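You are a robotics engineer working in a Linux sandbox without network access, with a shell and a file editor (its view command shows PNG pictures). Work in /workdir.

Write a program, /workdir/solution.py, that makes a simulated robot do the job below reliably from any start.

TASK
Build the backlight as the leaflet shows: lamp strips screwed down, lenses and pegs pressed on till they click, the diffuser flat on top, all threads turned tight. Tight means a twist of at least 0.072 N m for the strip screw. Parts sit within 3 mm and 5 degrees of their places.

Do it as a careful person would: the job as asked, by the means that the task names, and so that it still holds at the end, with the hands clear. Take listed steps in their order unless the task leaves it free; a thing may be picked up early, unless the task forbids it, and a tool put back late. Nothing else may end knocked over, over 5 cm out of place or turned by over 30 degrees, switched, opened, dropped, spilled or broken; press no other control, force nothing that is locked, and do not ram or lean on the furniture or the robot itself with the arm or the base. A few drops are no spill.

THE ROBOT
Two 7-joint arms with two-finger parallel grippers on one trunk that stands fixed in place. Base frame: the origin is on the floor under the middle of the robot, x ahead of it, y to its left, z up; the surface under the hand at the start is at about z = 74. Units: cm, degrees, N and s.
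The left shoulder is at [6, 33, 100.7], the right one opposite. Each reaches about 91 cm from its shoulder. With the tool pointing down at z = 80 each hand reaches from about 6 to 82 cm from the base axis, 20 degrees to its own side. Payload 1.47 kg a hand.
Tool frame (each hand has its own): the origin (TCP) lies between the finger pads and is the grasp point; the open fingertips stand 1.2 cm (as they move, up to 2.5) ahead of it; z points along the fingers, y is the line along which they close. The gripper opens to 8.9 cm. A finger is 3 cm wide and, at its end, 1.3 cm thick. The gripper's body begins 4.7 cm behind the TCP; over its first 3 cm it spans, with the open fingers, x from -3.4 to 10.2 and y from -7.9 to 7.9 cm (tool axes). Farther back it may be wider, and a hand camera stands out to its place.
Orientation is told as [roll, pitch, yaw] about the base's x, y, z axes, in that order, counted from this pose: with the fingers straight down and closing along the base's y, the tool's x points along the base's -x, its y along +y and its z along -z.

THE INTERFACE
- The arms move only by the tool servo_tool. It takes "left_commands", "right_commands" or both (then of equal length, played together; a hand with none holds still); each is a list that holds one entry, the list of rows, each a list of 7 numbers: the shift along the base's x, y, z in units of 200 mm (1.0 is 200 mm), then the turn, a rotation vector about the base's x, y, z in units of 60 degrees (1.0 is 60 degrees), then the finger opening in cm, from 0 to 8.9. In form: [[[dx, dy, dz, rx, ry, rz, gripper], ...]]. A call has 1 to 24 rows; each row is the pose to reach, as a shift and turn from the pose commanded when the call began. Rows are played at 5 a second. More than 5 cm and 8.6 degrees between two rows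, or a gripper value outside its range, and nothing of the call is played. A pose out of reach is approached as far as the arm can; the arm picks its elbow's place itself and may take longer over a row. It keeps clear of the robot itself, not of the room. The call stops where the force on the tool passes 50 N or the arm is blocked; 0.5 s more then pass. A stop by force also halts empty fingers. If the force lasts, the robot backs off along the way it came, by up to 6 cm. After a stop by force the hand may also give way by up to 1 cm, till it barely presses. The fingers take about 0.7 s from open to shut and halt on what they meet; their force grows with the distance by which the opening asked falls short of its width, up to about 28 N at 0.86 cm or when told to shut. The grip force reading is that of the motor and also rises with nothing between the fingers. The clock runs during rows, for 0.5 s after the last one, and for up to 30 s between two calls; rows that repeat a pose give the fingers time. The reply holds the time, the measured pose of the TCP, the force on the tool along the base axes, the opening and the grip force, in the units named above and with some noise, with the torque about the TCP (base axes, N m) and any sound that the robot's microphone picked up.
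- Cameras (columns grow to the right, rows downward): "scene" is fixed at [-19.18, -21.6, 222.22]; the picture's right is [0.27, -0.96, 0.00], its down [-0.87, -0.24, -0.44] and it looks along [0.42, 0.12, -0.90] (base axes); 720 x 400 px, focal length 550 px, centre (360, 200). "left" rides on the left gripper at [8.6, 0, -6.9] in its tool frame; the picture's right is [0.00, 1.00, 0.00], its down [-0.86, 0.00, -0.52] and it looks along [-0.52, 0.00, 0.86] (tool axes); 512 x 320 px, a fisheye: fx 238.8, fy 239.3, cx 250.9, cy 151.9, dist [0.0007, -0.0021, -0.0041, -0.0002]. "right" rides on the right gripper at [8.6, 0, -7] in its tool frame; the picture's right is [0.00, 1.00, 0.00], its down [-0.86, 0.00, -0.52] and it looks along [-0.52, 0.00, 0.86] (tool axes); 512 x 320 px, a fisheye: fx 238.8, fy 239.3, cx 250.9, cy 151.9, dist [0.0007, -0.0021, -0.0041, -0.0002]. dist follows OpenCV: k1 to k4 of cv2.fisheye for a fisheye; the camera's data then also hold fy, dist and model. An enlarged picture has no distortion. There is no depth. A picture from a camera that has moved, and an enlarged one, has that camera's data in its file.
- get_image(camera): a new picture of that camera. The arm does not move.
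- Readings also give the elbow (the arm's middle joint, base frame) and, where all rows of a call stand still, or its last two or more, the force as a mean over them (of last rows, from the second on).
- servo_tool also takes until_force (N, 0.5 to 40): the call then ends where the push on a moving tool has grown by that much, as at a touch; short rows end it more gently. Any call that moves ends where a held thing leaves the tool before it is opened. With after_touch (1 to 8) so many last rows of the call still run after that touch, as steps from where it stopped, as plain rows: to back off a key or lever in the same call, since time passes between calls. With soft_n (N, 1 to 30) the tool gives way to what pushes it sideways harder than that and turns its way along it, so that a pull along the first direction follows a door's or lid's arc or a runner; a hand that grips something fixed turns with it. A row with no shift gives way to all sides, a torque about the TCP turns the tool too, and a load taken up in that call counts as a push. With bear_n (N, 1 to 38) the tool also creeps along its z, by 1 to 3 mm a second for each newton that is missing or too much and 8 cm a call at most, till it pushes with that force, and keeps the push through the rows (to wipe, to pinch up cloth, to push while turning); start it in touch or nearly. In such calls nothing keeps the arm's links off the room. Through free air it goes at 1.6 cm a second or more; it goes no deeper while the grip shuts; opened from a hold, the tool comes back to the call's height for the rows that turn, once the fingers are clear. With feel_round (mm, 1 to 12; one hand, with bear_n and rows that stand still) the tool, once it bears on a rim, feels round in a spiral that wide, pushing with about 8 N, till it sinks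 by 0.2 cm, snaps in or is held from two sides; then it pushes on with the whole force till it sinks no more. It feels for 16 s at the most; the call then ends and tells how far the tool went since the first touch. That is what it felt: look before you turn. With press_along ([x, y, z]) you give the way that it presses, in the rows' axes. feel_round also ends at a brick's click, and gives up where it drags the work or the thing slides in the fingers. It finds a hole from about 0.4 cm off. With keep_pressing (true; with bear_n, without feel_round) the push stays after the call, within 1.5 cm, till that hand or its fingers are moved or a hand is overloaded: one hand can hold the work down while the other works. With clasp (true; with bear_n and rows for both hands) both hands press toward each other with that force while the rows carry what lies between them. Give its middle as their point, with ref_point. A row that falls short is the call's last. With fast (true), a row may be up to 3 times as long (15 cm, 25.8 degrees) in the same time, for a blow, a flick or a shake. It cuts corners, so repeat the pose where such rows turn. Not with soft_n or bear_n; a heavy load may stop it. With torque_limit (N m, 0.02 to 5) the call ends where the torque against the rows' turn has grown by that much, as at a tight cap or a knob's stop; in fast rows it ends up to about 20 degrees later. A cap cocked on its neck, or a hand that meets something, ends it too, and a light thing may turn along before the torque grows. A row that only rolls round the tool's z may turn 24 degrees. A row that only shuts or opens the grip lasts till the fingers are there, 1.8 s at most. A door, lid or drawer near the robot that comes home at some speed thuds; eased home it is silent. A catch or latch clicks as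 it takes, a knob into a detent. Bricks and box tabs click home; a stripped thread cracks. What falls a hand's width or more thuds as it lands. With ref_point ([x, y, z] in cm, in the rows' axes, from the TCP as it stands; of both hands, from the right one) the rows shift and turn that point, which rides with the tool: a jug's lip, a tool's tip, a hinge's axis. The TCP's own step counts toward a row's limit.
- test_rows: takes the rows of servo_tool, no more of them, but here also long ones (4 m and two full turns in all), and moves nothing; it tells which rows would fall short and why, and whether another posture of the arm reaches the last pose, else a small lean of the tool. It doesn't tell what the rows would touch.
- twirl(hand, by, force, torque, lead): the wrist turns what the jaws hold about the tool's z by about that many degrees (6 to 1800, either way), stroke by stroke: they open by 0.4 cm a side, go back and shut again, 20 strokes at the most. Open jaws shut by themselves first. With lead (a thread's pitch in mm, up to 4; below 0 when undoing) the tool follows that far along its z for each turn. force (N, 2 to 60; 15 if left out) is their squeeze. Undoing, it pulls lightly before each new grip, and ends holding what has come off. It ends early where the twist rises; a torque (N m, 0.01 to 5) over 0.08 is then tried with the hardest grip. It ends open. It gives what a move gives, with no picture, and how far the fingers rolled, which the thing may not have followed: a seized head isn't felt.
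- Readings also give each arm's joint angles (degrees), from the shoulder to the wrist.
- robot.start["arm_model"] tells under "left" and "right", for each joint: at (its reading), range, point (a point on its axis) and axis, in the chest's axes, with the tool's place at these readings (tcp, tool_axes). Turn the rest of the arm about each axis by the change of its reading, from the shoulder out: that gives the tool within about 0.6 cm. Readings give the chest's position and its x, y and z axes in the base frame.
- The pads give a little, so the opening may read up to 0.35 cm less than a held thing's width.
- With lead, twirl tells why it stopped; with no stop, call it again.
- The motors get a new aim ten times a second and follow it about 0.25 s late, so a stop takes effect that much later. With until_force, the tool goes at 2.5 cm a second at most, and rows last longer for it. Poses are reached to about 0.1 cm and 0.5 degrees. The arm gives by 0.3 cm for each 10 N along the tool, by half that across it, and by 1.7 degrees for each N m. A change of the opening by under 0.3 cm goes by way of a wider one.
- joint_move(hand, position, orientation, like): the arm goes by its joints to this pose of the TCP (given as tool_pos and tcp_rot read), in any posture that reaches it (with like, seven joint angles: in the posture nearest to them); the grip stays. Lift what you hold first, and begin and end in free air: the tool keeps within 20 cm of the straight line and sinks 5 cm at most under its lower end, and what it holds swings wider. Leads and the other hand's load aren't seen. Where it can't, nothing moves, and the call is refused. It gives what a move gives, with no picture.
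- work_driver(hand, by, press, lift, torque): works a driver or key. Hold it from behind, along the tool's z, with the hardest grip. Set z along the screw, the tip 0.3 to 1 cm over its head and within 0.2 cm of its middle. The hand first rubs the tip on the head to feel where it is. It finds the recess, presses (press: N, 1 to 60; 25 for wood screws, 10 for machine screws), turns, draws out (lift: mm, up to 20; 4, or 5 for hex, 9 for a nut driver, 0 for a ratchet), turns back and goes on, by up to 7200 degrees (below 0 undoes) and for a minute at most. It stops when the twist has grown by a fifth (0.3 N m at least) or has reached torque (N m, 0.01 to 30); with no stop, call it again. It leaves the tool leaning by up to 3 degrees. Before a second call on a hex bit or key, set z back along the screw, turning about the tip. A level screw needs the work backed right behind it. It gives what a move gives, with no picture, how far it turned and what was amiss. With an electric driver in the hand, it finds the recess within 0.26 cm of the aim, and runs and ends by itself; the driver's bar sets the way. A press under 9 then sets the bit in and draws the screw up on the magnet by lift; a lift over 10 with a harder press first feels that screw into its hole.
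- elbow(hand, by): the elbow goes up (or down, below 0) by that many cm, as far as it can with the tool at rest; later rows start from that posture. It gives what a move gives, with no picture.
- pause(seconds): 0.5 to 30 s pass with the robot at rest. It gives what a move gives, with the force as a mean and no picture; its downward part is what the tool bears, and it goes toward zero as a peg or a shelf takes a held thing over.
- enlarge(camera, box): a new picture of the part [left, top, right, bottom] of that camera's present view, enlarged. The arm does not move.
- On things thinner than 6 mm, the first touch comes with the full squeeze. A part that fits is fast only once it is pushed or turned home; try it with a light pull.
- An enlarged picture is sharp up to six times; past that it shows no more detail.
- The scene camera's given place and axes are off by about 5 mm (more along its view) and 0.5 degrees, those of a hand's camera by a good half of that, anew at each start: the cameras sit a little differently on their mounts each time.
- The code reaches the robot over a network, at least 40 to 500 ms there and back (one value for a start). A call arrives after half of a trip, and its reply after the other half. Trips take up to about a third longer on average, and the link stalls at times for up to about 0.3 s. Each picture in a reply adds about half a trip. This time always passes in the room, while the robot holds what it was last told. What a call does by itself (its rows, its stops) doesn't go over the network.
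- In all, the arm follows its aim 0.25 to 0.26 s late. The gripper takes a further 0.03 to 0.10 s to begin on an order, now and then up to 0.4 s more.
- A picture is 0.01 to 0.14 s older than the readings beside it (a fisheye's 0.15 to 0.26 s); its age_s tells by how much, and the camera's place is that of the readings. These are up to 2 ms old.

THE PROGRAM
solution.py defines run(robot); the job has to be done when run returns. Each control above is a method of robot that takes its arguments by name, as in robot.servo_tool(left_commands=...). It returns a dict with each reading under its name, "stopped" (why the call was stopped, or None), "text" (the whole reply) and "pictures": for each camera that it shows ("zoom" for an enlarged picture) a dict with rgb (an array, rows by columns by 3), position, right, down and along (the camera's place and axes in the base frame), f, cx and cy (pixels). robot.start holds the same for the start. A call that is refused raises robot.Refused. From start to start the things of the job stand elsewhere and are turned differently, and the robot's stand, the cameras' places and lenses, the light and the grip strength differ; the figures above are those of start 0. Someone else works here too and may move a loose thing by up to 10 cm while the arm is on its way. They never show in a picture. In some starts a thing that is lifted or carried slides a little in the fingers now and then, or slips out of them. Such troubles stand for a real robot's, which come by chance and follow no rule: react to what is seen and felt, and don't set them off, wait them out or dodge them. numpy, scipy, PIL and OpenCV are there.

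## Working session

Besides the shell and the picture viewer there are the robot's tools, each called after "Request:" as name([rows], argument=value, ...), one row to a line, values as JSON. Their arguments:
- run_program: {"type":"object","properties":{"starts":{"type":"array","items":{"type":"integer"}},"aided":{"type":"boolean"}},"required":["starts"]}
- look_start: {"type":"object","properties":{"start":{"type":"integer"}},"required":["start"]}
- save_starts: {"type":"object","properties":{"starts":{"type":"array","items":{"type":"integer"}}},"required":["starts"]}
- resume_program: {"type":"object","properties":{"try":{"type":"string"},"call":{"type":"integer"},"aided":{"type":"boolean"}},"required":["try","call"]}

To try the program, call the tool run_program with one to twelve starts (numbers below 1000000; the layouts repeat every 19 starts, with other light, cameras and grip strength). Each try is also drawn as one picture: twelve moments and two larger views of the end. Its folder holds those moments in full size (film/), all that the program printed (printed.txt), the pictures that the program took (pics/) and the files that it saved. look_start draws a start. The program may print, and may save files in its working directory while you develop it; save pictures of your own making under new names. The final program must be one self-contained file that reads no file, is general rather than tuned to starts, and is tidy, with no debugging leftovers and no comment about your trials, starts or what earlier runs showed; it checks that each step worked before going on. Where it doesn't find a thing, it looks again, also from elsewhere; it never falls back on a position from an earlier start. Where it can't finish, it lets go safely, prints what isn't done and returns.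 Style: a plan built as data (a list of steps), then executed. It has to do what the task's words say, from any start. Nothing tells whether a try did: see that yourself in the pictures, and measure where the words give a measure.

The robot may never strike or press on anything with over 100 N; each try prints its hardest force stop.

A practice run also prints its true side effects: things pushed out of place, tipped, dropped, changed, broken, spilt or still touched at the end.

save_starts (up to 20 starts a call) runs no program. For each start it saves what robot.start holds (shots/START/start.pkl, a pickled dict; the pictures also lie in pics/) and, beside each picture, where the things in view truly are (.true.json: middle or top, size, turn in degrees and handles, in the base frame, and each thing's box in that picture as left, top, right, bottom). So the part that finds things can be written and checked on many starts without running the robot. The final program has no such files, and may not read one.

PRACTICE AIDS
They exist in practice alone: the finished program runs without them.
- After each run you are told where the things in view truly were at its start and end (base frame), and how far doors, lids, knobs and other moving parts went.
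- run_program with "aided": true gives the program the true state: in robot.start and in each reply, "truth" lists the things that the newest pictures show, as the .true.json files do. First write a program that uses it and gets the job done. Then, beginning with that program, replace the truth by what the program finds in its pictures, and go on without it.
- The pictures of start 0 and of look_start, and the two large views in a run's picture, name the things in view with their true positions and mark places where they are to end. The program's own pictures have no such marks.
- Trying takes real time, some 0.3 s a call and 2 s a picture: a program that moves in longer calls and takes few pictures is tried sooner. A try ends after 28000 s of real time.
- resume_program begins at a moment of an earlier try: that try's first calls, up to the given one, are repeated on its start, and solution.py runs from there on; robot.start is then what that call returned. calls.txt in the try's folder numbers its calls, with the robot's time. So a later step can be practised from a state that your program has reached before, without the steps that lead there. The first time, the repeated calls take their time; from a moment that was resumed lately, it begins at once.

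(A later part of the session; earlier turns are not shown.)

```bash
cd /workdir; sed -n 1,50p src/final/d_job.py; sed -n 1,330p src/final/f_steps.py
```

```text
# ---------------------------------------------------------------- the workplace

SURE = 0.68  # a likeness above this is seldom a mistake


@dataclass
class Sighting:
    shape: object
    frame: Frame
    likeness: float
    blocked: list = field(default_factory=list)  # where the fingertips were kept from going
    refused: set = field(default_factory=set)  # the postures in which an arm does not reach it


def sight(view, shape, frame, size, least, postures=UPRIGHT):
    """The shape's frame in the square round where it is expected, or None."""
    grain = 1.6 / view.scale(frame.at)
    found = search(view, shape, [axes @ frame.axes for axes in postures], frame.at, size, grain, 0.2)
    fits = [refine([view], shape, guess, turns=[Z] * (len(postures) > 1), blurs=(2.0, 1.2))
            for _, guess in found[:3]]
    best = max(fits, key=lambda fit: view.match(shape, fit), default=None)
    note("sight", [view], shape, best, frame) if size != 2.4 and shape not in BITS else None  #D
    return best if best and view.match(shape, best) > least else None


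def with_slope(views, shape, frame):
    """The frame of a long thing, with its height and slope refined if that fits clearly better."""
    fits = [frame] + [refine(views, shape, frame, (X, Y, Z), [frame.axes[:, 1], Z], blurs)
                      for blurs in ((2.0, 1.2), (4.0, 2.0, 1.2))]
    return max(fits, key=lambda fit: views[-1].match(shape, fit) + 0.05 * (fit is frame))


def fit_part(views, part, frame):
    """Refines a part's frame, either way round; leaning or upside down only if that fits better."""
    first, last = (unit(view.camera.at - frame.at) for view in (views[0], views[-1]))
    shifts = (X, Y, Z) if first @ last < 0.92 else (X, Y)
    fits = []
    for guess in frame, frame @ OVER:
        if is_standing(guess):
            plumb = Frame(guess.at, (UPRIGHT if is_upright(guess) else INVERTED)[0])
            fits.append(refine(views, part, plumb, shifts))
        if is_upright(guess):
            fits.append(refine(views, part, guess, shifts, (X, Y), (6.0, 3.0, 1.5)))
        if not is_standing(guess):
            turns = [Z, unit(np.cross(Z, guess.axes[:, 2]))]
            fits += [refine(views, part, guess, shifts, turns[:n + 1]) for n in range(len(views))]
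    log("      fits", [(round(fit.tilt), round(np.mean([view.match(part, fit) for view in views]), 2).item()) for fit in fits]) if len(views) > 1 else None  #D

    def merit(fit):
        plain = len(views) > 1 and fit.tilt > 170 and part is not PEG  # this shows from the side

# ---------------------------------------------------------------- the steps

TIGHT = 0.14  # N m, with a wide margin
STROKE = 290  # of the wrist as the fingers turn a screw
EDGE = Frame([-DIFFUSER_HALF[0], -5.5, -DIFFUSER_THICKNESS])  # where the diffuser is held
HOOK_SLOPE, SLIDE_SLOPE = 31, 50  # of the finger as it goes under the plate, and as it slips out
GRIP_SLOPE = 13  # of the plate as the hand shuts; on a steeper one it would creep off the pad
CLASP_OPENING = 2.0  # of the hands as they take the plate between them
SET_SLOPE = 22  # of the plate as it is set down; this keeps the wrist high over the table


def from_above(spots):
    """The tools, either way round, whose fingertips are at these frames."""
    return [spot @ Frame(Z * tip_length(2), turn(Z * side) @ FLIP)
            for spot in spots for side in (0, 180)]


FINGERS = [2 * Y, -2 * Y]  # about where they are in the tool's frame
STRIP_HOLDS = from_above([Frame([along, 0, -0.35]) for along in np.arange(-6, 4.6, 1.5)])
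CONNECTOR_HOLDS = from_above([CONNECTOR @ Frame(axes=axes) @ Frame(X * offset)
                              for axes in spun(0, 180, 90) for offset in (0, -1, 1)])
# Where the screwdriver can be held; the first hold faces its tip.
SIDE_HOLDS = from_above([Frame([along, 0, -0.7]) for along in (0, -2.5, -5, 2)])
END_HOLD = Frame(X * (-3.2 - tip_length(2)), np.c_[-Y, -Z, X])


def under(plate, slope, opening, depth=2.5):
    """The tool whose lower pad is under the plate's near edge, dipping by `slope` against it."""
    pad = plate @ EDGE @ Frame(axes=turn(Y * slope) @ turn(Z * 35) @ np.c_[Y, Z, X])
    return pad @ Frame([0, opening / 2, depth - tip_length(opening)])


PINCHED = under(Frame(), 0, DIFFUSER_THICKNESS).inverse()  # the plate in the shut hand


def raised(plate, angle, pivot):
    """The plate with its near edge raised, turned about a line `pivot` beyond its middle."""
    return plate @ Frame(X * pivot, turn(Y * angle)) @ Frame(X * -pivot)


class Job(Picker):
    """The steps of the job. Each raises Mishap unless it has worked."""

    def get_ready(self):
        self.find_pan()
        self.feel_floor()
        for arm in self.active, self.other(self.active):
            self.calibrate(arm)
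        self.find_mat()

    def line_up(self, arm, hover, mark, place, size):
        """Hovers over the pan and corrects the pan's place by a mark; finds it anew if it is gone."""
        for _ in range(3):
            self.use(arm).travel(hover(), self.clear_height)
            expected = self.pan @ Frame(place())
            found = sight(arm.zoom(expected.at, size), mark, expected, 1.6, 0.45)
            if found and apart(found.at, expected.at) < 0.7:
                self.pan = self.pan.moved(found.at - expected.at)
                return
            self.find_pan()
        raise Mishap("its place in the pan was not seen")

    # Long things: the strips and the screwdriver

    def see_long(self, shape, first, goal):
        """Finds it, and tells from a closer look which end is which."""
        frame = self.locate(shape, spun(0, 360, 2), first, 2.0)
        arm = self.use(self.arm_for(frame.at, goal))
        arm.peer(frame.at, 34)
        view = arm.zoom(frame.at, 31)
        fits = [sight(view, shape, frame @ Frame(axes=end), 3, 0.4, spun(-2, 2.1, 0.5))
                for end in spun(0, 360, 180)]
        fits = [with_slope([view], shape, fit) for fit in fits if fit]
        frame = max(fits, key=lambda fit: shape.likeness(view, fit), default=None)
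        note("ends", [view], shape, frame)  #D
        check(frame and view.match(shape, frame) > 0.55, "it is not where it was seen")
        return view, frame

    def hover_at(self, view, shape, frame, ways, width):
        """Hovers at the best of the ways (arm, hold, goal) and looks again; gives frame and hold."""
        ways = [(arm, hold, goal) for arm, hold, goal in ways
                if arm.can_face(frame @ hold) and arm.can_face(goal @ hold)]
        check(ways, "the hand cannot turn it far enough")
        spot = frame(X * np.mean([hold.at[0] for _, hold, _ in ways]))
        pegs = search(view, PEG, UPRIGHT, spot - Z * 0.5, 14, 0.06, 0.45)
        obstacles = self.obstacles(spot, spot[2] - STRIP_TOP)
        obstacles += [PEG.block(peg) for _, peg in pegs
                      if PEG.likeness(view, peg) > 0.45 and apart(peg.at, spot) > 1]

        def risk(way):
            arm, hold, goal = way
            tight = crowding(frame @ hold, width, PLAY, obstacles)
            fingers = (frame @ hold)(FINGERS)[:, None]
            tried = sum(max(0, 4 - apart(fingers, other).min(axis=1).mean()) for other in self.fumbles)
            stretch = max(0, 3 - arm.margin(frame(hold.at), goal(hold.at)))
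            swing = abs(arm.pose_of(goal @ hold)[5] - arm.pose_of(frame @ hold)[5]) / 50
            lopsided = 0.02 * abs(hold.at[0]) + 0.3 * abs(hold.at[1]) + 0.3 * abs(hold.axes[0, 1])
            return tight + tried + stretch + swing + lopsided + 0.3 * (arm is not self.active)

        arm, hold, _ = min(ways, key=risk)
        log("   hold", arm.side, hold.at, hold.yaw, risk((arm, hold, _)))  #D
        self.use(arm).travel(back(frame @ hold, HOVER), self.clear_height, width + 1.0)
        views = [view, arm.zoom(frame(0.7 * hold.at * X), 14)]
        near = sight(views[1], shape, frame, 2, 0.45)
        check(near, "it was moved while the hand came")
        frame = Frame(crossing(views, [frame.at, near.at]), frame.axes)
        frame = refine(views, shape, frame, (X, Y, Z), [frame.axes[:, 1], Z], (3.0, 1.2))
        note("long", views, shape, frame)  #D
        return frame, hold

    def grip_long(self, shape, frame, hold, width, allowance):
        """Tells whether the fingers got within `allowance` of the hold; if so, lifts the thing."""
        arm = self.active
        self.fumbles.append((frame @ hold)(FINGERS))
        if self.reach_in(arm, frame @ hold) > allowance or not arm.grasp(shape, frame, width):
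            arm.move(back(arm.tool, 3))
            return False
        arm.lift()
        self.fumbles = []
        return True

    def hover_at_strip(self, view, strip, holds, goals):
        face = Frame() if is_upright(strip) else OVER
        ways = [(arm, face @ hold, goal @ face) for arm, hold, goal in product(self.arms, holds, goals)]
        return self.hover_at(view, STRIP, strip, ways, STRIP_WIDTH)

    def bridges(self):
        """Where a strip can wait, across the pan's walls."""
        return [self.pan @ Frame([-8, 0, PAN_RIM + STRIP_TOP], axes) for axes in spun(-90, 91, 180)]

    def bridge_strip(self, arm):
        face = OVER if arm.held.tilt < 90 else Frame()
        tool = min((bridge @ face @ arm.held.inverse() for bridge in self.bridges()),
                   key=lambda tool: abs(arm.pose_of(tool)[5] - arm.pose[5]))
        arm.travel(tool.moved(Z * 2), self.clear_height + 1 + (180 - tool.tilt) / 4)
        arm.shift(Z * -2, step=0.3, until_force=3)
        arm.release(STRIP_WIDTH + PLAY)
        arm.move(back(arm.tool, 4))
        self.troubles.append(self.pan.at)

    def turn_strip_over(self, giver):
        """The hands meet nearly level, and the other one takes the strip from its other face."""
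        taker = self.other(giver)
        meeting = np.array([self.pan.at[0], 0, self.table + 26])
        giver.travel(Frame(meeting, leaning(90 * giver.sign, 65)), self.clear_height)
        strip = giver.tool @ giver.held
        spot = strip(strip.local(giver.tool(X * -5.5)) * X)
        tool = Frame(spot, leaning(90 * taker.sign, 65)) @ Frame(Z * (0.8 - tip_length(2)))
        self.active = None
        taker.travel(back(tool, 10), 0, STRIP_WIDTH + 2.5)
        taker.move(back(tool, HOVER), step=2)
        self.take_over(taker, tool, strip, STRIP_WIDTH)
        self.bridge_strip(taker)

    def pick_strip(self, goal):
        """A strip that lies flat is too thin to grip; it is first propped up by its connector."""
        for _ in range(3):
            view, strip = self.see_long(STRIP, self.pan([-40, 3, 0]), goal.at)
            strip, hold = self.hover_at_strip(view, strip, STRIP_HOLDS, [goal])
            if not is_upright(strip):
                check(self.grip_long(STRIP, strip, hold, STRIP_WIDTH, 0.1), "it cannot be gripped")
                self.turn_strip_over(self.active)
                continue
            ground = max(map(self.ground, (strip @ hold)(FINGERS)))
            propped = strip(hold.at * X)[2] > ground + 0.5
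            worth_trying = (propped, False, True)[len(self.fumbles) % 3]
            if worth_trying and self.grip_long(STRIP, strip, hold, STRIP_WIDTH, 0.1):
                return self.active
            strip, hold = self.hover_at_strip(view, strip, CONNECTOR_HOLDS, self.bridges())
            check(self.grip_long(STRIP, strip, hold, CONNECTOR_WIDTH, 0.3), "it cannot be gripped")
            self.bridge_strip(self.active)
        raise Mishap("it cannot be gripped")

    def lower_strip(self, arm, tool):
        """Down onto the pins; if it lands on top of them, it is rubbed round till it sinks."""
        arm.move(tool.moved(Z * 1.1), step=1.5)
        arm.settle(tool.moved(Z * 1.1))
        arm.shift(Z * -1.3, step=0.2, until_force=3)
        for radius in 0.12, 0.22:
            height = arm.tool.at[2] - tool.at[2]
            log("   strip height", arm.tool.at - tool.at)  #D
            if height > 0.22:
                rub = [tool.moved(radius * heading(50 * k) + Z * height, Z * 4 * radius * np.sin(1.3 * k))
                       for k in range(20)]
                arm.move(*rub, tool.moved(Z * height), bear_n=2)
        log("   strip height", arm.tool.at - tool.at)  #D

    def lay_strip(self, lane):
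        place = Frame([0, lane, STRIP_TOP])
        arm = self.pick_strip(self.pan @ place)
        self.line_up(arm, lambda: (self.pan @ place @ arm.held.inverse()).moved(Z * (HOVER + 1)),
                     HOLE, lambda: [4.5 * np.sign(arm.held.axes[0, 0]), 0, 0], 16)
        expected = arm.tool @ arm.held
        view = arm.zoom(arm.tool([5, 0, arm.held.at[2]]), 12)
        held = sight(view, STRIP, expected, 5, 0.2)
        held = held and with_slope([view], STRIP, held)
        note("held strip", [view], STRIP, held, expected)  #D
        check(held and view.match(STRIP, held) > 0.45, "the strip has slid in the fingers")
        arm.held = arm.tool.inverse() @ held
        self.lower_strip(arm, self.pan @ place @ arm.held.inverse())
        arm.release(STRIP_WIDTH + PLAY)
        arm.shift(Z * 4)
        view = self.find_pan()
        strip = sight(view, STRIP, self.pan @ place, 1.5, 0.5, spun(-1.5, 1.6, 0.5))
        check(strip, "the strip is not in its place")
        check(STRIP.likeness(view, strip) > STRIP.likeness(view, strip @ OVER), "it lies face down")
        ends = [[x, 0, 0] for x in PINS]
        log("   strip ends", apart(strip(ends), (self.pan @ place)(ends)))  #D
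        check(apart(strip(ends), (self.pan @ place)(ends)).max() < 0.17, "the strip is off its pins")
        self.book(STRIP, place.at)

    # Lenses, pegs and screws

    def bring_over(self, arm, place, yaw):
        """Lowers the held part onto its place till it touches; gives the tool with the part home."""
        part = arm.load

        def home():
            tool = downward(self.pan([*place, part.seat_z]), yaw)
            return tool.moved(-tool.axes @ arm.held.at)

        self.line_up(arm, lambda: home().moved(Z * (HOVER + 0.3)), part.mark,
                     lambda: [*place, part.mark_z], 5)
        expected = arm.tool @ arm.held
        view = arm.zoom(expected.at, 4.5)
        held = sight(view, part, expected, 1.6, 0.2)
        check(held, "it has slid in the fingers")
        note("held", [view], part, held, expected)  #D
        arm.held = arm.tool.inverse() @ held
        start = home().moved(Z * (part.mark_z - part.seat_z + part.foot + 0.3))
        arm.move(start, step=1.5, until_force=3)
        arm.settle(start, within=0.04)
        arm.clicked = False
        arm.shift(Z * (home().at[2] - start.at[2] - 0.3), step=0.15, until_force=3)
        log("   touch", arm.tool.at - home().at)  #D
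        return home()

    def press_on(self, part, place):
        goal = self.pan([*place, 0])
        arm = self.fetch(part, goal)
        if arm is None:
            return self.book(part, [*place, part.seat_z])
        yaw = min(self.pan.yaw + np.array([0, 180]), key=lambda yaw: abs(wrap(yaw - arm.outward(goal))))
        home = self.bring_over(arm, place, yaw)
        for options in dict(bear_n=8), dict(bear_n=13), dict(bear_n=14, feel_round=3):
            if not arm.clicked:
                arm.servo([arm.pose] * 6, **options)
                log("   pressed", arm.tool.at - home.at)  #D
        check(arm.clicked, "it did not click")
        self.book(part, [*place, part.seat_z])
        arm.release(2 * part.radius + PLAY)
        arm.shift(Z * 4)

    def turn_in(self, arm, lane):
        """Turns the held screw into its hole and lets go; tells whether a light pull met a hold."""
        self.bring_over(arm, (0, lane), arm.outward(self.pan(Y * lane)) + 135)
        arm.revolve(arm.tool(arm.held.at), -280, 20, bear_n=4)
        screw = arm.tool @ arm.held
        for _ in range(2):
            arm.shift(Z * 0.3, step=0.15, rest=3)
            log("   pull", arm.force[2], arm.tool.at)  #D
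            if holds := arm.force[2] < -2:
                break
        arm.shift(Z * (-0.15 if holds else -0.4), step=0.15)
        arm.release(2 * SCREW.radius + PLAY)
        arm.shift(Z * 4)
        if not holds:
            self.sightings.append(Sighting(SCREW, screw, 1.0))
        return holds

    def start_screw(self, lane):
        """If no hold was felt, the screw is taken anew: either it sits fast or it comes out."""
        for _ in range(4):
            arm = self.fetch(SCREW, self.pan(Y * lane))
            if arm is None or self.turn_in(arm, lane):
                return self.book(SCREW, [0, lane, SCREW.seat_z])
        raise Mishap("its thread does not catch")

    def spin_down(self, lane):
        """Turns the screw down by its head, stroke by stroke, with the fingertips on the strip."""
        self.find_pan()
        hole, opening = self.pan([0, lane, STRIP_TOP]), 2 * SCREW.radius + PLAY
        arm = self.use(self.arm_for(hole))
        start = downward(hole + Z * (tip_length(2) + 0.25), arm.outward(hole) + STROKE / 2)
        arm.travel(back(start, HOVER), 0, opening)
        check(self.reach_in(arm, start) < 0.15, "the fingers met the screw's head")
        for _ in range(7):
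            arm.follow([np.r_[arm.pose[:5], arm.pose_of(start)[5]]], swing=20)
            arm.settle(start)
            arm.shift(Z * -0.5, step=0.1, until_force=1.5)
            arm.set_grip(0)
            log("   spin", arm.tool.at - hole, "w", arm.opening, np.array(arm.force))  #D
            if abs(arm.opening - 2 * SCREW.radius) < 0.15:
                end = np.r_[hole[:2], arm.pose[2:5], arm.pose[5] - STROKE]
                arm.follow([end], swing=20, rest=0, bear_n=2)
            arm.set_grip(opening)
            arm.shift(Z * 0.25)
        arm.shift(Z * 4)
        dev_tight(self, arm, hole)  #D

    # The screwdriver

    def see_driver(self):
        first = self.cradle or (self.mat @ CRADLE if self.mat else self.pan @ Frame(X * -24))
        view, driver = self.see_long(DRIVER, first.at, first.at)
        self.cradle = self.cradle or driver
        at_home = apart(driver.at, self.cradle.at) < 2.5
        return view, driver, at_home and abs(wrap(driver.yaw - self.cradle.yaw)) < 15

    def pick_driver(self, view, driver, arms, holds):
        ways = product(arms, holds, [self.cradle])
        driver, hold = self.hover_at(view, DRIVER, driver, ways, DRIVER_WIDTH)
        check(self.grip_long(DRIVER, driver, hold, DRIVER_WIDTH, 0.4), "the fingers met something")

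    def pass_driver(self, taker, hold):
        """The hands close across each other, so that their pads set the handle straight."""
        giver = self.use(self.other(taker))
        meeting = Frame([40, 0, self.table + 18], leaning(90, 65) @ FLIP)
        giver.travel(meeting @ giver.held.inverse(), self.clear_height)
        driver = giver.tool @ giver.held
        self.active = None
        taker.travel(back(driver @ hold, 12), 0, DRIVER_WIDTH + 2.5)
        taker.move(back(driver @ hold, HOVER), step=2)
        self.take_over(taker, driver @ hold, driver, DRIVER_WIDTH)

    def pull_driver_out(self):
        """Takes the screwdriver if it has slipped over a screw and stands in its head."""
        top, grain = self.pan(Z * 19.2), 0.1
        view = self.active.zoom(self.pan.at, 48)
```

```bash
cd /workdir; sed -n 331,665p src/final/f_steps.py; cat src/final/z_dev.py
```

```text
        flat = view.from_above(top, 20, grain)
        red, green, _ = np.log(flat.rgb + 10.0).transpose(2, 0, 1)
        inside = cv2.distanceTransform(np.uint8(red - green > 0.3), cv2.DIST_L2, 5) * grain
        log("   orange", inside.max())  #D
        if inside.max() < 1.25:  # no orange disc as wide as the handle's end at that height
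            return
        end = flat.cast(np.argwhere(inside == inside.max())[0, ::-1], top[2])
        arm = self.use(self.right)
        plumb = downward(end, arm.outward(end)).axes @ END_HOLD.axes.T
        tips = [Frame(tip, turn(np.degrees(np.cross(Z, unit(end - tip)))) @ plumb)
                for tip in self.pan([[0, lane, 0.3] for lane in LANES])]
        driver = max((tip @ DRIVER_TIP.inverse() for tip in tips),
                     key=lambda frame: view.match(DRIVER, frame))
        arm.travel(back(driver @ END_HOLD, 7), 0, DRIVER_WIDTH + 2.5)
        arm.move(back(driver @ END_HOLD, HOVER), step=1.5)
        self.grip_long(DRIVER, driver, END_HOLD, DRIVER_WIDTH, 0.4)

    def lay_driver(self):
        if self.right.load is DRIVER and self.right.held.axes[2, 0] > 0.7:
            self.pass_driver(self.left, SIDE_HOLDS[0])
        arm = self.use(self.left if self.left.load is DRIVER else self.right)
        arm.travel(self.cradle.moved(Z * 2.5) @ arm.held.inverse(), self.clear_height)
        arm.shift(Z * -3, step=0.25, until_force=2.5)
        arm.release(DRIVER_WIDTH + 1.0)
        arm.shift(Z * 5)

    def put_driver_back(self):
        """Lays it where it was taken, and fetches it there if it lies elsewhere."""
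        for _ in range(3):
            if DRIVER in (self.left.load, self.right.load):
                self.lay_driver()
            view, driver, at_home = self.see_driver()
            if at_home:
                self.driver_out = False
                return view, driver
            self.pick_driver(view, driver, self.arms, SIDE_HOLDS)
        raise Mishap("it does not stay in its place")

    def take_driver(self):
        """The left hand takes it up; the right one takes it over by its end."""
        self.pick_driver(*self.put_driver_back(), [self.left], SIDE_HOLDS[:1])
        self.driver_out = True
        self.pass_driver(self.right, END_HOLD)

    def find_bit(self):
        """Feels and sees where the screwdriver's tip is; gives its frame in the tool's."""
        arm = self.right
        tip = (arm.held @ DRIVER_TIP).at
        self.line_up(arm, lambda: downward(self.pan(Z * 3), arm.outward(self.pan.at)) @ Frame(-tip),
                     MIDDLE_HOLES, lambda: [0, 0, 0], 14)
        arm.shift(Z * -2, step=0.5, until_force=2) or arm.shift(Z * -2.5, step=0.15, until_force=2)
        early = self.pan.local(arm.tool(tip))[2]
        tip, arm.held = tip + Z * early, arm.held.moved(Z * early)
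        arm.shift(Z * 2.5)
        view = arm.zoom(arm.tool(tip - Z), 7)
        fits = [(bit, sight(view, bit, arm.tool @ Frame(tip), 4, 0.4)) for bit in BITS]
        fits = [(view.match(bit, frame), frame) for bit, frame in fits if frame]
        check(fits, "the screwdriver has slid in the fingers")
        tip = arm.tool.local(max(fits, key=lambda fit: fit[0])[1].at)
        log("   bit", np.array([fit[0] for fit in fits]))  #D
        log("   aim", tip, early)  #D
        return Frame(tip, turn(np.degrees(np.cross(Z, unit(tip)))))

    def tighten(self, lane):
        """Turns the screwdriver on the screw till the bit sits in the recess and the twist is up."""
        arm, head = self.right, SCREW.seat_z + SCREW.h[-1]
        if arm.load is not DRIVER:
            self.take_driver()
        for aside in 0 * X, *0.08 * heading(np.arange(9) * 137):
            bit = self.find_bit()
            over = self.pan([0, lane, head + 0.6]) + aside
            start = downward(over, arm.outward(over) + 65) @ bit.inverse()
            arm.move(start.moved(Z), start, step=1.5, rest=3)
            arm.point(bit.at, over)
            arm.shift(Z * -1.2, step=0.15, until_force=2)
            log("   touched", self.pan.local(arm.tool(bit.at)))  #D
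            resists = arm.revolve(arm.tool(bit.at), -132, 6, bear_n=8, torque_limit=TIGHT)
            depth = head - self.pan.local(arm.tool(bit.at))[2]
            log("   stroke", wrap(start.yaw - arm.tool.yaw), resists, "depth", depth, self.pan.local(arm.tool(bit.at)), np.array(arm.force))  #D
            arm.revolve(arm.tool(bit.at), 3, 3)
            if resists:  # a screw that is tight resists again at once
                resists = arm.revolve(arm.tool(bit.at), -24, 6, bear_n=8, torque_limit=TIGHT)
                log("   again", wrap(start.yaw - arm.tool.yaw), resists)  #D
                arm.revolve(arm.tool(bit.at), 3, 3)
            arm.shift(Z, step=0.25)
            arm.shift(Z * 2)
            dev_tight(self, arm, over)  #D
            if resists and 0.22 < depth < 0.55:
                return
        raise Mishap("it does not get tight")

    # The diffuser

    def seat(self):
        """The diffuser's frame when it lies on the pan, with its near edge at the right."""
        return self.pan @ Frame(Z * (PAN_RIM + DIFFUSER_THICKNESS), turn(Z * 180))

    def swing_out(self):
        """Takes the right hand to where it changes between pointing down and lying flat."""
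        self.right.travel(downward(self.right.shoulder + [29, -25, 0], -190), 0, OPEN)

    def pick_diffuser(self, plate):
        """Hooks a finger under the near edge, raises that a little, and shuts the hand on it."""
        arm = self.use(self.right)
        self.swing_out()
        before = under(plate @ Frame(X * -3.5), HOOK_SLOPE, OPEN)
        arm.move(before.moved(Z * 8))
        near = sight(arm.zoom(plate(X * -6), 30), DIFFUSER, plate, 3, 0.5)
        check(near and apart(near.at, plate.at) < 0.7, "it was moved while the hand came")
        hooked = under(plate.moved(Z * -0.3), HOOK_SLOPE, OPEN)
        check(not arm.move(before, hooked, step=1.5, until_force=6), "the finger met something under it")
        arm.move(*[under(raised(plate, angle, 13.5), slope - angle, OPEN)
                   for angle, slope in np.linspace((1, HOOK_SLOPE), (5, GRIP_SLOPE), 5)],
                 step=1.2, swing=4, rest=0)
        reach = tip_length(0) - tip_length(OPEN)  # the fingers get longer as they shut
        arm.servo([arm.pose_of(back(arm.tool, reach * share)) for share in (0.6, 1)], [OPEN, 0])
        check(arm.grasp(DIFFUSER, arm.tool @ PINCHED, DIFFUSER_THICKNESS), "it is not in the fingers")
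        return arm

    def see_held_diffuser(self):
        """The left camera tells how the plate has sagged and slid in the right hand."""
        arm = self.right
        view = self.left.zoom(self.pan([-1, 0, PAN_RIM]), 50)
        guesses = [raised(arm.tool @ arm.held, sag, -DIFFUSER_HALF[0]) for sag in (0, 4, 8)]
        fits = [sight(view, DIFFUSER, guess, 12, 0.2, spun(-16, 16.1, 2)) for guess in guesses]
        fits = [refine([view], DIFFUSER, fit, (X, Y, Z), (X, Y, Z)) for fit in fits if fit]
        plate = max(fits, key=lambda fit: view.match(DIFFUSER, fit), default=None)
        note("held plate", [view], DIFFUSER, plate, arm.tool @ arm.held)  #D
        check(plate and view.match(DIFFUSER, plate) > 0.5, "it is not seen in the hand")
        arm.held = arm.tool.inverse() @ plate
        return plate

    def lower_diffuser(self):
        """With the far edge on the pan: opens the hand, lowers the near edge and slips out."""
        arm, seat = self.right, self.seat()
        plate, hinge = arm.tool @ PINCHED, seat @ Frame(X * DIFFUSER_HALF[0])
        grips = np.linspace(DIFFUSER_THICKNESS, OPEN, 14).tolist()
        arm.load, arm.grip = None, OPEN
        arm.servo([arm.pose_of(under(plate, 0, grip)) for grip in grips[1:] + [OPEN]], grips)
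        fall = np.degrees(np.arcsin(seat.local((plate @ EDGE).at)[2] / (2 * DIFFUSER_HALF[0]))) - 5
        arm.move(*[under(hinge @ Frame(axes=turn(Y * -angle)) @ hinge.inverse() @ plate, slope, OPEN)
                   for angle, slope in np.linspace((0, 0), (fall, fall + SLIDE_SLOPE - plate.tilt), 9)],
                 step=1.2, swing=5)
        away = -seat.axes[:, 0]
        arm.shift(2.6 * away - Z, step=0.5, until_force=5)
        arm.shift(2 * away + Z, step=1)
        self.leave_diffuser()

    def leave_diffuser(self):
        self.right.shift(Z * 10)
        self.swing_out()
        self.right.park()

    def find_diffuser(self, first):
        """Its frame, the way round that is nearest to the seat's; it may lie a little aslant."""
        plate = self.locate(DIFFUSER, spun(-30, 150, 2), first, 3.3)
        if apart(plate.at, self.active.tool(self.active.eye.camera.at)) > 5:
            self.look_down(plate.at, 37)
        view = self.active.zoom(plate.at, 46)
        fits = [refine([view], DIFFUSER, plate, shifts, turns, (3.0, 1.5))
                for shifts, turns in (((X, Y), [Z]), ((X, Y, Z), (X, Y, Z)))]
        plate = fits[int(view.match(DIFFUSER, fits[1]) > view.match(DIFFUSER, fits[0]) + 0.05)]
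        note("plate", [view], DIFFUSER, plate)  #D
        return plate

    def carry_diffuser(self, short):
        """Swings the held plate over the pan, till its far edge hangs over that of `short`."""
        arm = self.right
        start = arm.tool @ arm.held @ Frame(X * -2)
        goal = raised(short, SET_SLOPE, DIFFUSER_HALF[0])
        swing = Rotation.from_matrix(goal.axes @ start.axes.T).as_rotvec(degrees=True)
        way = [start.moved(share * (goal.at - start.at) + Z * 8, share * swing)
               for share in np.linspace(0, 1, 10)]
        arm.move(*[frame @ arm.held.inverse() for frame in way], step=2, swing=4)

    def lay_diffuser(self):
        plate = self.find_diffuser(self.pan([33, 2, 0]))
        if apart(plate.at, self.pan.at) < 22:  # it has slipped onto the pan
            return
        arm = self.pick_diffuser(plate)
        self.active = self.left
        self.find_pan()
        self.left.peer(self.pan([-8, 0, PAN_RIM]), 40)
        short = self.seat() @ Frame(X * -0.6)
        self.carry_diffuser(short)
        for height in 2.0, 1.3:
            goal = raised(short, self.see_held_diffuser().tilt, DIFFUSER_HALF[0])
            arm.move(goal.moved(Z * height) @ arm.held.inverse(), step=1, swing=2)
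        arm.settle(goal.moved(Z * 1.3) @ arm.held.inverse())
        arm.shift(Z * -1.6, step=0.3)
        arm.shift(short.axes[:, 0] * 0.7, step=0.1, until_force=2)
        self.lower_diffuser()

    def give_up_diffuser(self):
        """Lays the held plate on the pan by touch alone."""
        arm, seat = self.right, self.seat()
        if apart(arm.tool(arm.held.at), seat.at) > 8:
            self.carry_diffuser(seat)
        low = raised(seat, SET_SLOPE, DIFFUSER_HALF[0]) @ arm.held.inverse()
        arm.move(low.moved(Z * 4), low.moved(Z), step=1, swing=2, until_force=4)
        self.lower_diffuser()

    def nudge_diffuser(self, plate):
        """Pushes the plate's edge in where it is farthest out, by 6 cm at most."""
        seat, (length, width) = self.seat(), DIFFUSER_HALF
        plate = Frame([*plate.at[:2], seat.at[2]], turn(Z * plate.yaw))
        spots = [Frame(axes=turn(Z * 90 * side)) @ Frame([out, share * (half - 5), 0])
                 for side, (out, half) in enumerate([(length, width), (width, length)] * 2)
                 for share in (-1, 0, 1)]
        excess, edge = max(((-(plate @ spot).local(seat(spot.at))[0], plate @ spot) for spot in spots
                            if self.arm_for(plate(spot.at)).margin(plate(spot.at)) > 0),
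                           key=lambda push: push[0])
        way = edge(np.outer([0.8, -min(excess + 0.2, 6)], X) + X * FINGER_HALF_WIDTH)
        beside_pan = (abs(self.pan.local(way)[:, :2]) - PAN_HALF).max(axis=1).min() > 2.5
        arm = self.use(self.arm_for(*way))
        tool = downward(way[0] + Z * (tip_length(0) - (0.8 if beside_pan else 0.05)),
                        wrap(2 * edge.yaw, 2 * arm.outward(edge.at)) / 2)
        arm.travel(back(tool, HOVER), self.clear_height, 0)
        if self.reach_in(arm, tool) < 0.3 + 0.3 * beside_pan:
            arm.shift(way[1] - way[0], step=0.3, until_force=3.5)
            arm.shift(edge.axes[:, 0] * 0.5)
        log("   nudged", plate.local(edge.at), excess, beside_pan, edge.local(arm.tool.at))  #D
        arm.shift(Z * 4)

    def clasp(self, middle, moves):
        """The hands press toward each other and shift and turn what is between them."""
        rows = [[x / 20, y / 20, z / 20, 0, 0, yaw / 60, CLASP_OPENING] for x, y, z, yaw in moves]
        reply = self.robot.servo_tool(
            left_commands=[rows], right_commands=[rows], bear_n=9, clasp=True,
            ref_point=(middle - self.right.tool.at).tolist())
        for arm in self.arms:
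            arm.read(reply)
            arm.say("clasp")  #D

    def lift_diffuser_in(self, plate):
        """Takes the plate by its ends, between both hands, over the guides; tells if they reach."""
        seat, tools = self.seat(), []
        for arm in self.arms:
            end = plate(X * arm.sign * (DIFFUSER_HALF[0] + FINGER_HALF_WIDTH + 0.6))
            end[2] = seat.at[2] - 0.6 + tip_length(CLASP_OPENING)
            tools.append(downward(end, wrap(2 * plate.yaw, 2 * arm.outward(end)) / 2))
        if min(arm.margin(tool.at) for arm, tool in zip(self.arms, tools)) < 1:
            return False
        self.active = None
        for arm, tool in zip(self.arms, tools):
            arm.travel(tool.moved(Z * HOVER), self.clear_height, CLASP_OPENING)
        free = all(self.reach_in(arm, tool, relief=0.03) < 0.55 for arm, tool in zip(self.arms, tools))
        if free:
            self.clasp(plate.at, np.zeros((8, 4)))
            middle = (self.left.tool.at + self.right.tool.at) / 2
            up, across = np.array([0, 0, 1.5, 0]), np.r_[(seat.at - middle)[:2], 0, seat.yaw - plate.yaw]
            self.clasp(middle, [*np.zeros((3, 4)), *np.linspace(0, up, 4)[1:],
                                *np.linspace(up, up + across, 15)[1:], up + across,
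                                *np.linspace(up + across, across + up / 3, 4)[1:]])
        for arm in self.arms:
            arm.shift(unit((arm.tool.at - self.other(arm).tool.at) * [1, 1, 0]) * 0.5, until_force=4)
        for arm in self.arms:
            arm.shift(Z * 5)
        return free

    def feel_diffuser(self, plate, rub):
        """Tells by a touch whether it lies flat; if not, `rub` drags it home with a wiggle."""
        seat = self.seat()
        arm = self.use(self.arm_for(plate.at, seat.at))
        tool = downward(np.r_[plate.at[:2], seat.at[2] + tip_length(0)], arm.outward(seat.at))
        arm.travel(back(tool, 2), self.clear_height, 0)
        arm.shift(Z * -2.5, step=0.15, until_force=2)
        height, offset = arm.tool.at[2] - tool.at[2], seat.local(tool.at) * [1, 1, 0]
        flat = abs(height) < 0.17 and np.linalg.norm(offset) < 1.2
        log("   seat", offset, plate.yaw - seat.yaw, height)  #D
        if rub and not flat:
            way = [offset * X * share + 0.45 * Y * np.sin(k * np.pi / 2)
                   for k, share in enumerate(np.linspace(1, -0.15, 21))]
            way += [0.02 * k * heading(50 * k) for k in range(20, -1, -1)]
            arm.move(*[arm.tool.moved(seat.axes @ (spot - offset)) for spot in way],
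                     step=0.4, bear_n=3)
        arm.shift(Z * 5)
        return flat

    def seat_diffuser(self):
        """Looks and feels whether the plate lies flat between the guides; works it in till it does."""
        plate, rub = self.seat(), False
        for _ in range(8):
            plate = self.find_diffuser(plate.at)
            near = apart(plate.at, self.pan.at) < 1.5 and abs(plate.yaw - self.seat().yaw) < 4
            rub = near and not rub
            if near and self.feel_diffuser(plate, rub):
                return
            if not rub and not self.lift_diffuser_in(plate):
                self.nudge_diffuser(plate)
        raise Mishap("it does not drop between the guides")

    def book(self, shape, place):
        self.fitted.append((shape, place))
        self.wanted[shape] -= 1

    def let_go(self):
        """Takes the hands up and puts down what they still hold."""
        if self.right.load is DIFFUSER:
            self.give_up_diffuser()
        elif lies_flat(self.right.pose):
            self.right.move(back(self.right.tool, 5), step=1.0)
            self.leave_diffuser()
        for arm in self.right, self.left:
            if arm is self.active or self.active is None:
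                with suppress(Mishap):
                    if arm.move(back(arm.tool, 3), step=1.0, until_force=5):
                        arm.release(min(OPEN, arm.opening + PLAY))
                        arm.move(back(arm.tool, 3), step=1.0, until_force=15)
        for arm in self.arms:
            if arm.load is STRIP:
                self.bridge_strip(self.use(arm))
            elif arm.load is DRIVER:
                self.lay_driver()
            elif arm.load:
                self.set_down(self.use(arm))

    def recover(self):
        """After a mishap: hands free, and a fresh look round where it happened."""
        self.troubles.append((self.active or self.left).tool.at)
        self.let_go()
        if any(self.wanted.values()):
            self.find_pan()
        if self.driver_out:
            self.pull_driver_out()
        elif not self.wanted[STRIP] and any(self.wanted.values()):
            self.scan(self.troubles[-1])

    def withdraw(self):
        with suppress(Mishap):
            self.let_go()
        for arm in self.arms:
            with suppress(Mishap):
                arm.park()


# ======== dev hooks
import pickle, time, os, traceback
T0=time.time(); OUT=open('out.txt','w',buffering=1); REC=None
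def _r(x):
    if isinstance(x,(np.ndarray,float,np.floating)): return np.round(np.asarray(x,float),2).tolist()
    return x
def log(*a): print(*[_r(x) for x in a],file=OUT)
class Recorder:
    def __init__(s,robot):
        global REC; REC=s
        s.r=robot; s.start=robot.start; s.Refused=robot.Refused; s.n=0; s.t=0; s.truth={}; s.last=[]; s.f=open('pics.pkl','wb'); s.k=0
    def __getattr__(s,name):
        def call(**kw):
            s.n+=1
            r=getattr(s.r,name)(**kw); s.t=r.get('time',s.t)
            for k,p in r.get('pictures',{}).items():
                if name in('enlarge','get_image'):
                    s.k+=1; p['id']=s.k; p['truth']=r.get('truth') or []
                    q=dict(p); q['rgb']=cv2.imencode('.jpg',p['rgb'],[1,97])[1]; q['side']=kw['camera']; q['fix']=FIXES.get(kw['camera'],lambda:0)()
                    pickle.dump(q,s.f); s.f.flush()
                    for t in p['truth']: s.truth[t['name'],tuple(np.round(t['centre'],0))]=t
            return r
        return call
FIXES={}
def name_of(shape): return getattr(shape,'name',None) or [k for k,v in globals().items() if v is shape][0]
TRUE={'lens':'lamp lens','peg':'support peg','screw':'strip screw','STRIP':'lamp strip','PAN':'backlight pan','PAN_MARKS':'backlight pan','DIFFUSER':'diffuser plate'}
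def note(tag,views,shape,frame,expected=None):
    n=name_of(shape); ids=[v.picture.get('id') for v in views]
    if frame is None: return log('  ',tag,n,ids,'NONE')
    with open('fits.pkl','ab') as f: pickle.dump((tag,n,ids,frame.at,frame.axes),f)
    tt=[t for t in views[-1].picture.get('truth',[]) if t['name']==TRUE.get(n) and apart(t['centre'],frame.at)<3]
    t=min(tt,key=lambda t:apart(t['centre'],frame.at)) if tt else None
    sc=[round(float(shape.likeness(v,frame) if hasattr(shape,'likeness') else v.match(shape,frame)),2) for v in views]
    log('  ',tag,n,ids,sc,frame.at,'y%.1f t%.0f'%(frame.yaw,frame.tilt),*(['d',frame.at-expected.at] if expected else []),*(['TRUE',t['centre'][:2],t['foot_top_z'],t['yaw'],t['tilt']] if t else []))
def _say(s,o):
    extra=[l for l in s.reply['text'].split('\n') if not l.startswith(('left','right','chest','time')) and 'asked' not in l]
    log('   >',s.side[0],o,s.pose,'F',np.array(s.reply[s.side+'_contact_force']),'w',s.opening,'STOP' if s.reply['stopped'] else '',*[e[:300] for e in extra])
Arm.say=_say
def report(job):
    for shape in SCREW,LENS,PEG:
        n=name_of(shape); T=[t for t in REC.truth.values() if t['name']==TRUE[n]]
        S=sorted((s for s in job.sightings if s.shape is shape),key=lambda s:-s.likeness)
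        log('  seen',n,' '.join('%.2f%s%s'%(s.likeness,'L'*int(s.frame.tilt>40),'*' if any(apart(s.frame.at,t['centre'])<1.2 for t in T) else '(%.0f,%.0f)'%tuple(s.frame.at[:2])) for s in S[:job.wanted[shape]+6]))
        log('    true',[(*t['centre'][:2],t['foot_top_z'][0],t['tilt']) for t in T])
def state(job,plan):
    if not job.mat: return {}
    f=lambda F:(F.at.tolist(),F.axes.tolist())
    return dict(left=len(plan),table=float(job.table),pan=f(job.pan),fix=[a.fix.tolist() for a in job.arms],active=(job.active or job.left).side,
      fitted=[(name_of(s),list(map(float,p))) for s,p in job.fitted],sightings=[(name_of(s.shape),f(s.frame),float(s.likeness)) for s in job.sightings],surveys=job.surveys,mat=f(job.mat),cradle=job.cradle and f(job.cradle),loads=[a.load and (name_of(a.load),f(a.held)) for a in job.arms],grips=[float(a.grip) for a in job.arms])
def checkpoint(job,plan):
    log('-- done; call',REC.n,'t',REC.t,'rt',round(time.time()-T0))
    with open('states.txt','a') as f: f.write(repr((REC.n,state(job,plan)))+'\n')
def dev_plan(job,plan):
    for a in job.arms: FIXES[a.side]=lambda a=a:a.fix.copy()
    if 'STATE' in globals():
        S=STATE; sh=lambda n:globals()[n.upper()]; F=lambda f:Frame(f[0],np.array(f[1]))
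        job.table=S['table']; job.pan=F(S['pan']); job.active=getattr(job,S['active']); job.surveys=S['surveys']
        for a,x,g in zip(job.arms,S['fix'],S['grips']): a.fix=np.array(x); a.grip=g
        job.mat=F(S['mat']); job.cradle=S['cradle'] and F(S['cradle'])
        for a,l in zip(job.arms,S['loads']):
            if l: a.load,a.held=sh(l[0]),F(l[1])
        for n,p in S['fitted']: job.book(sh(n),p)
        job.sightings=[Sighting(sh(n),F(f),l) for n,f,l in S['sightings']]
        plan=plan[len(plan)-S['left']:]
    return dev_filter(job,plan) if 'dev_filter' in globals() else plan
def dev_tight(job,arm,hole): pass
_run=run
def run(robot):
    try: _run(robot)
    except Exception: log(traceback.format_exc()); print("CRASH")
```

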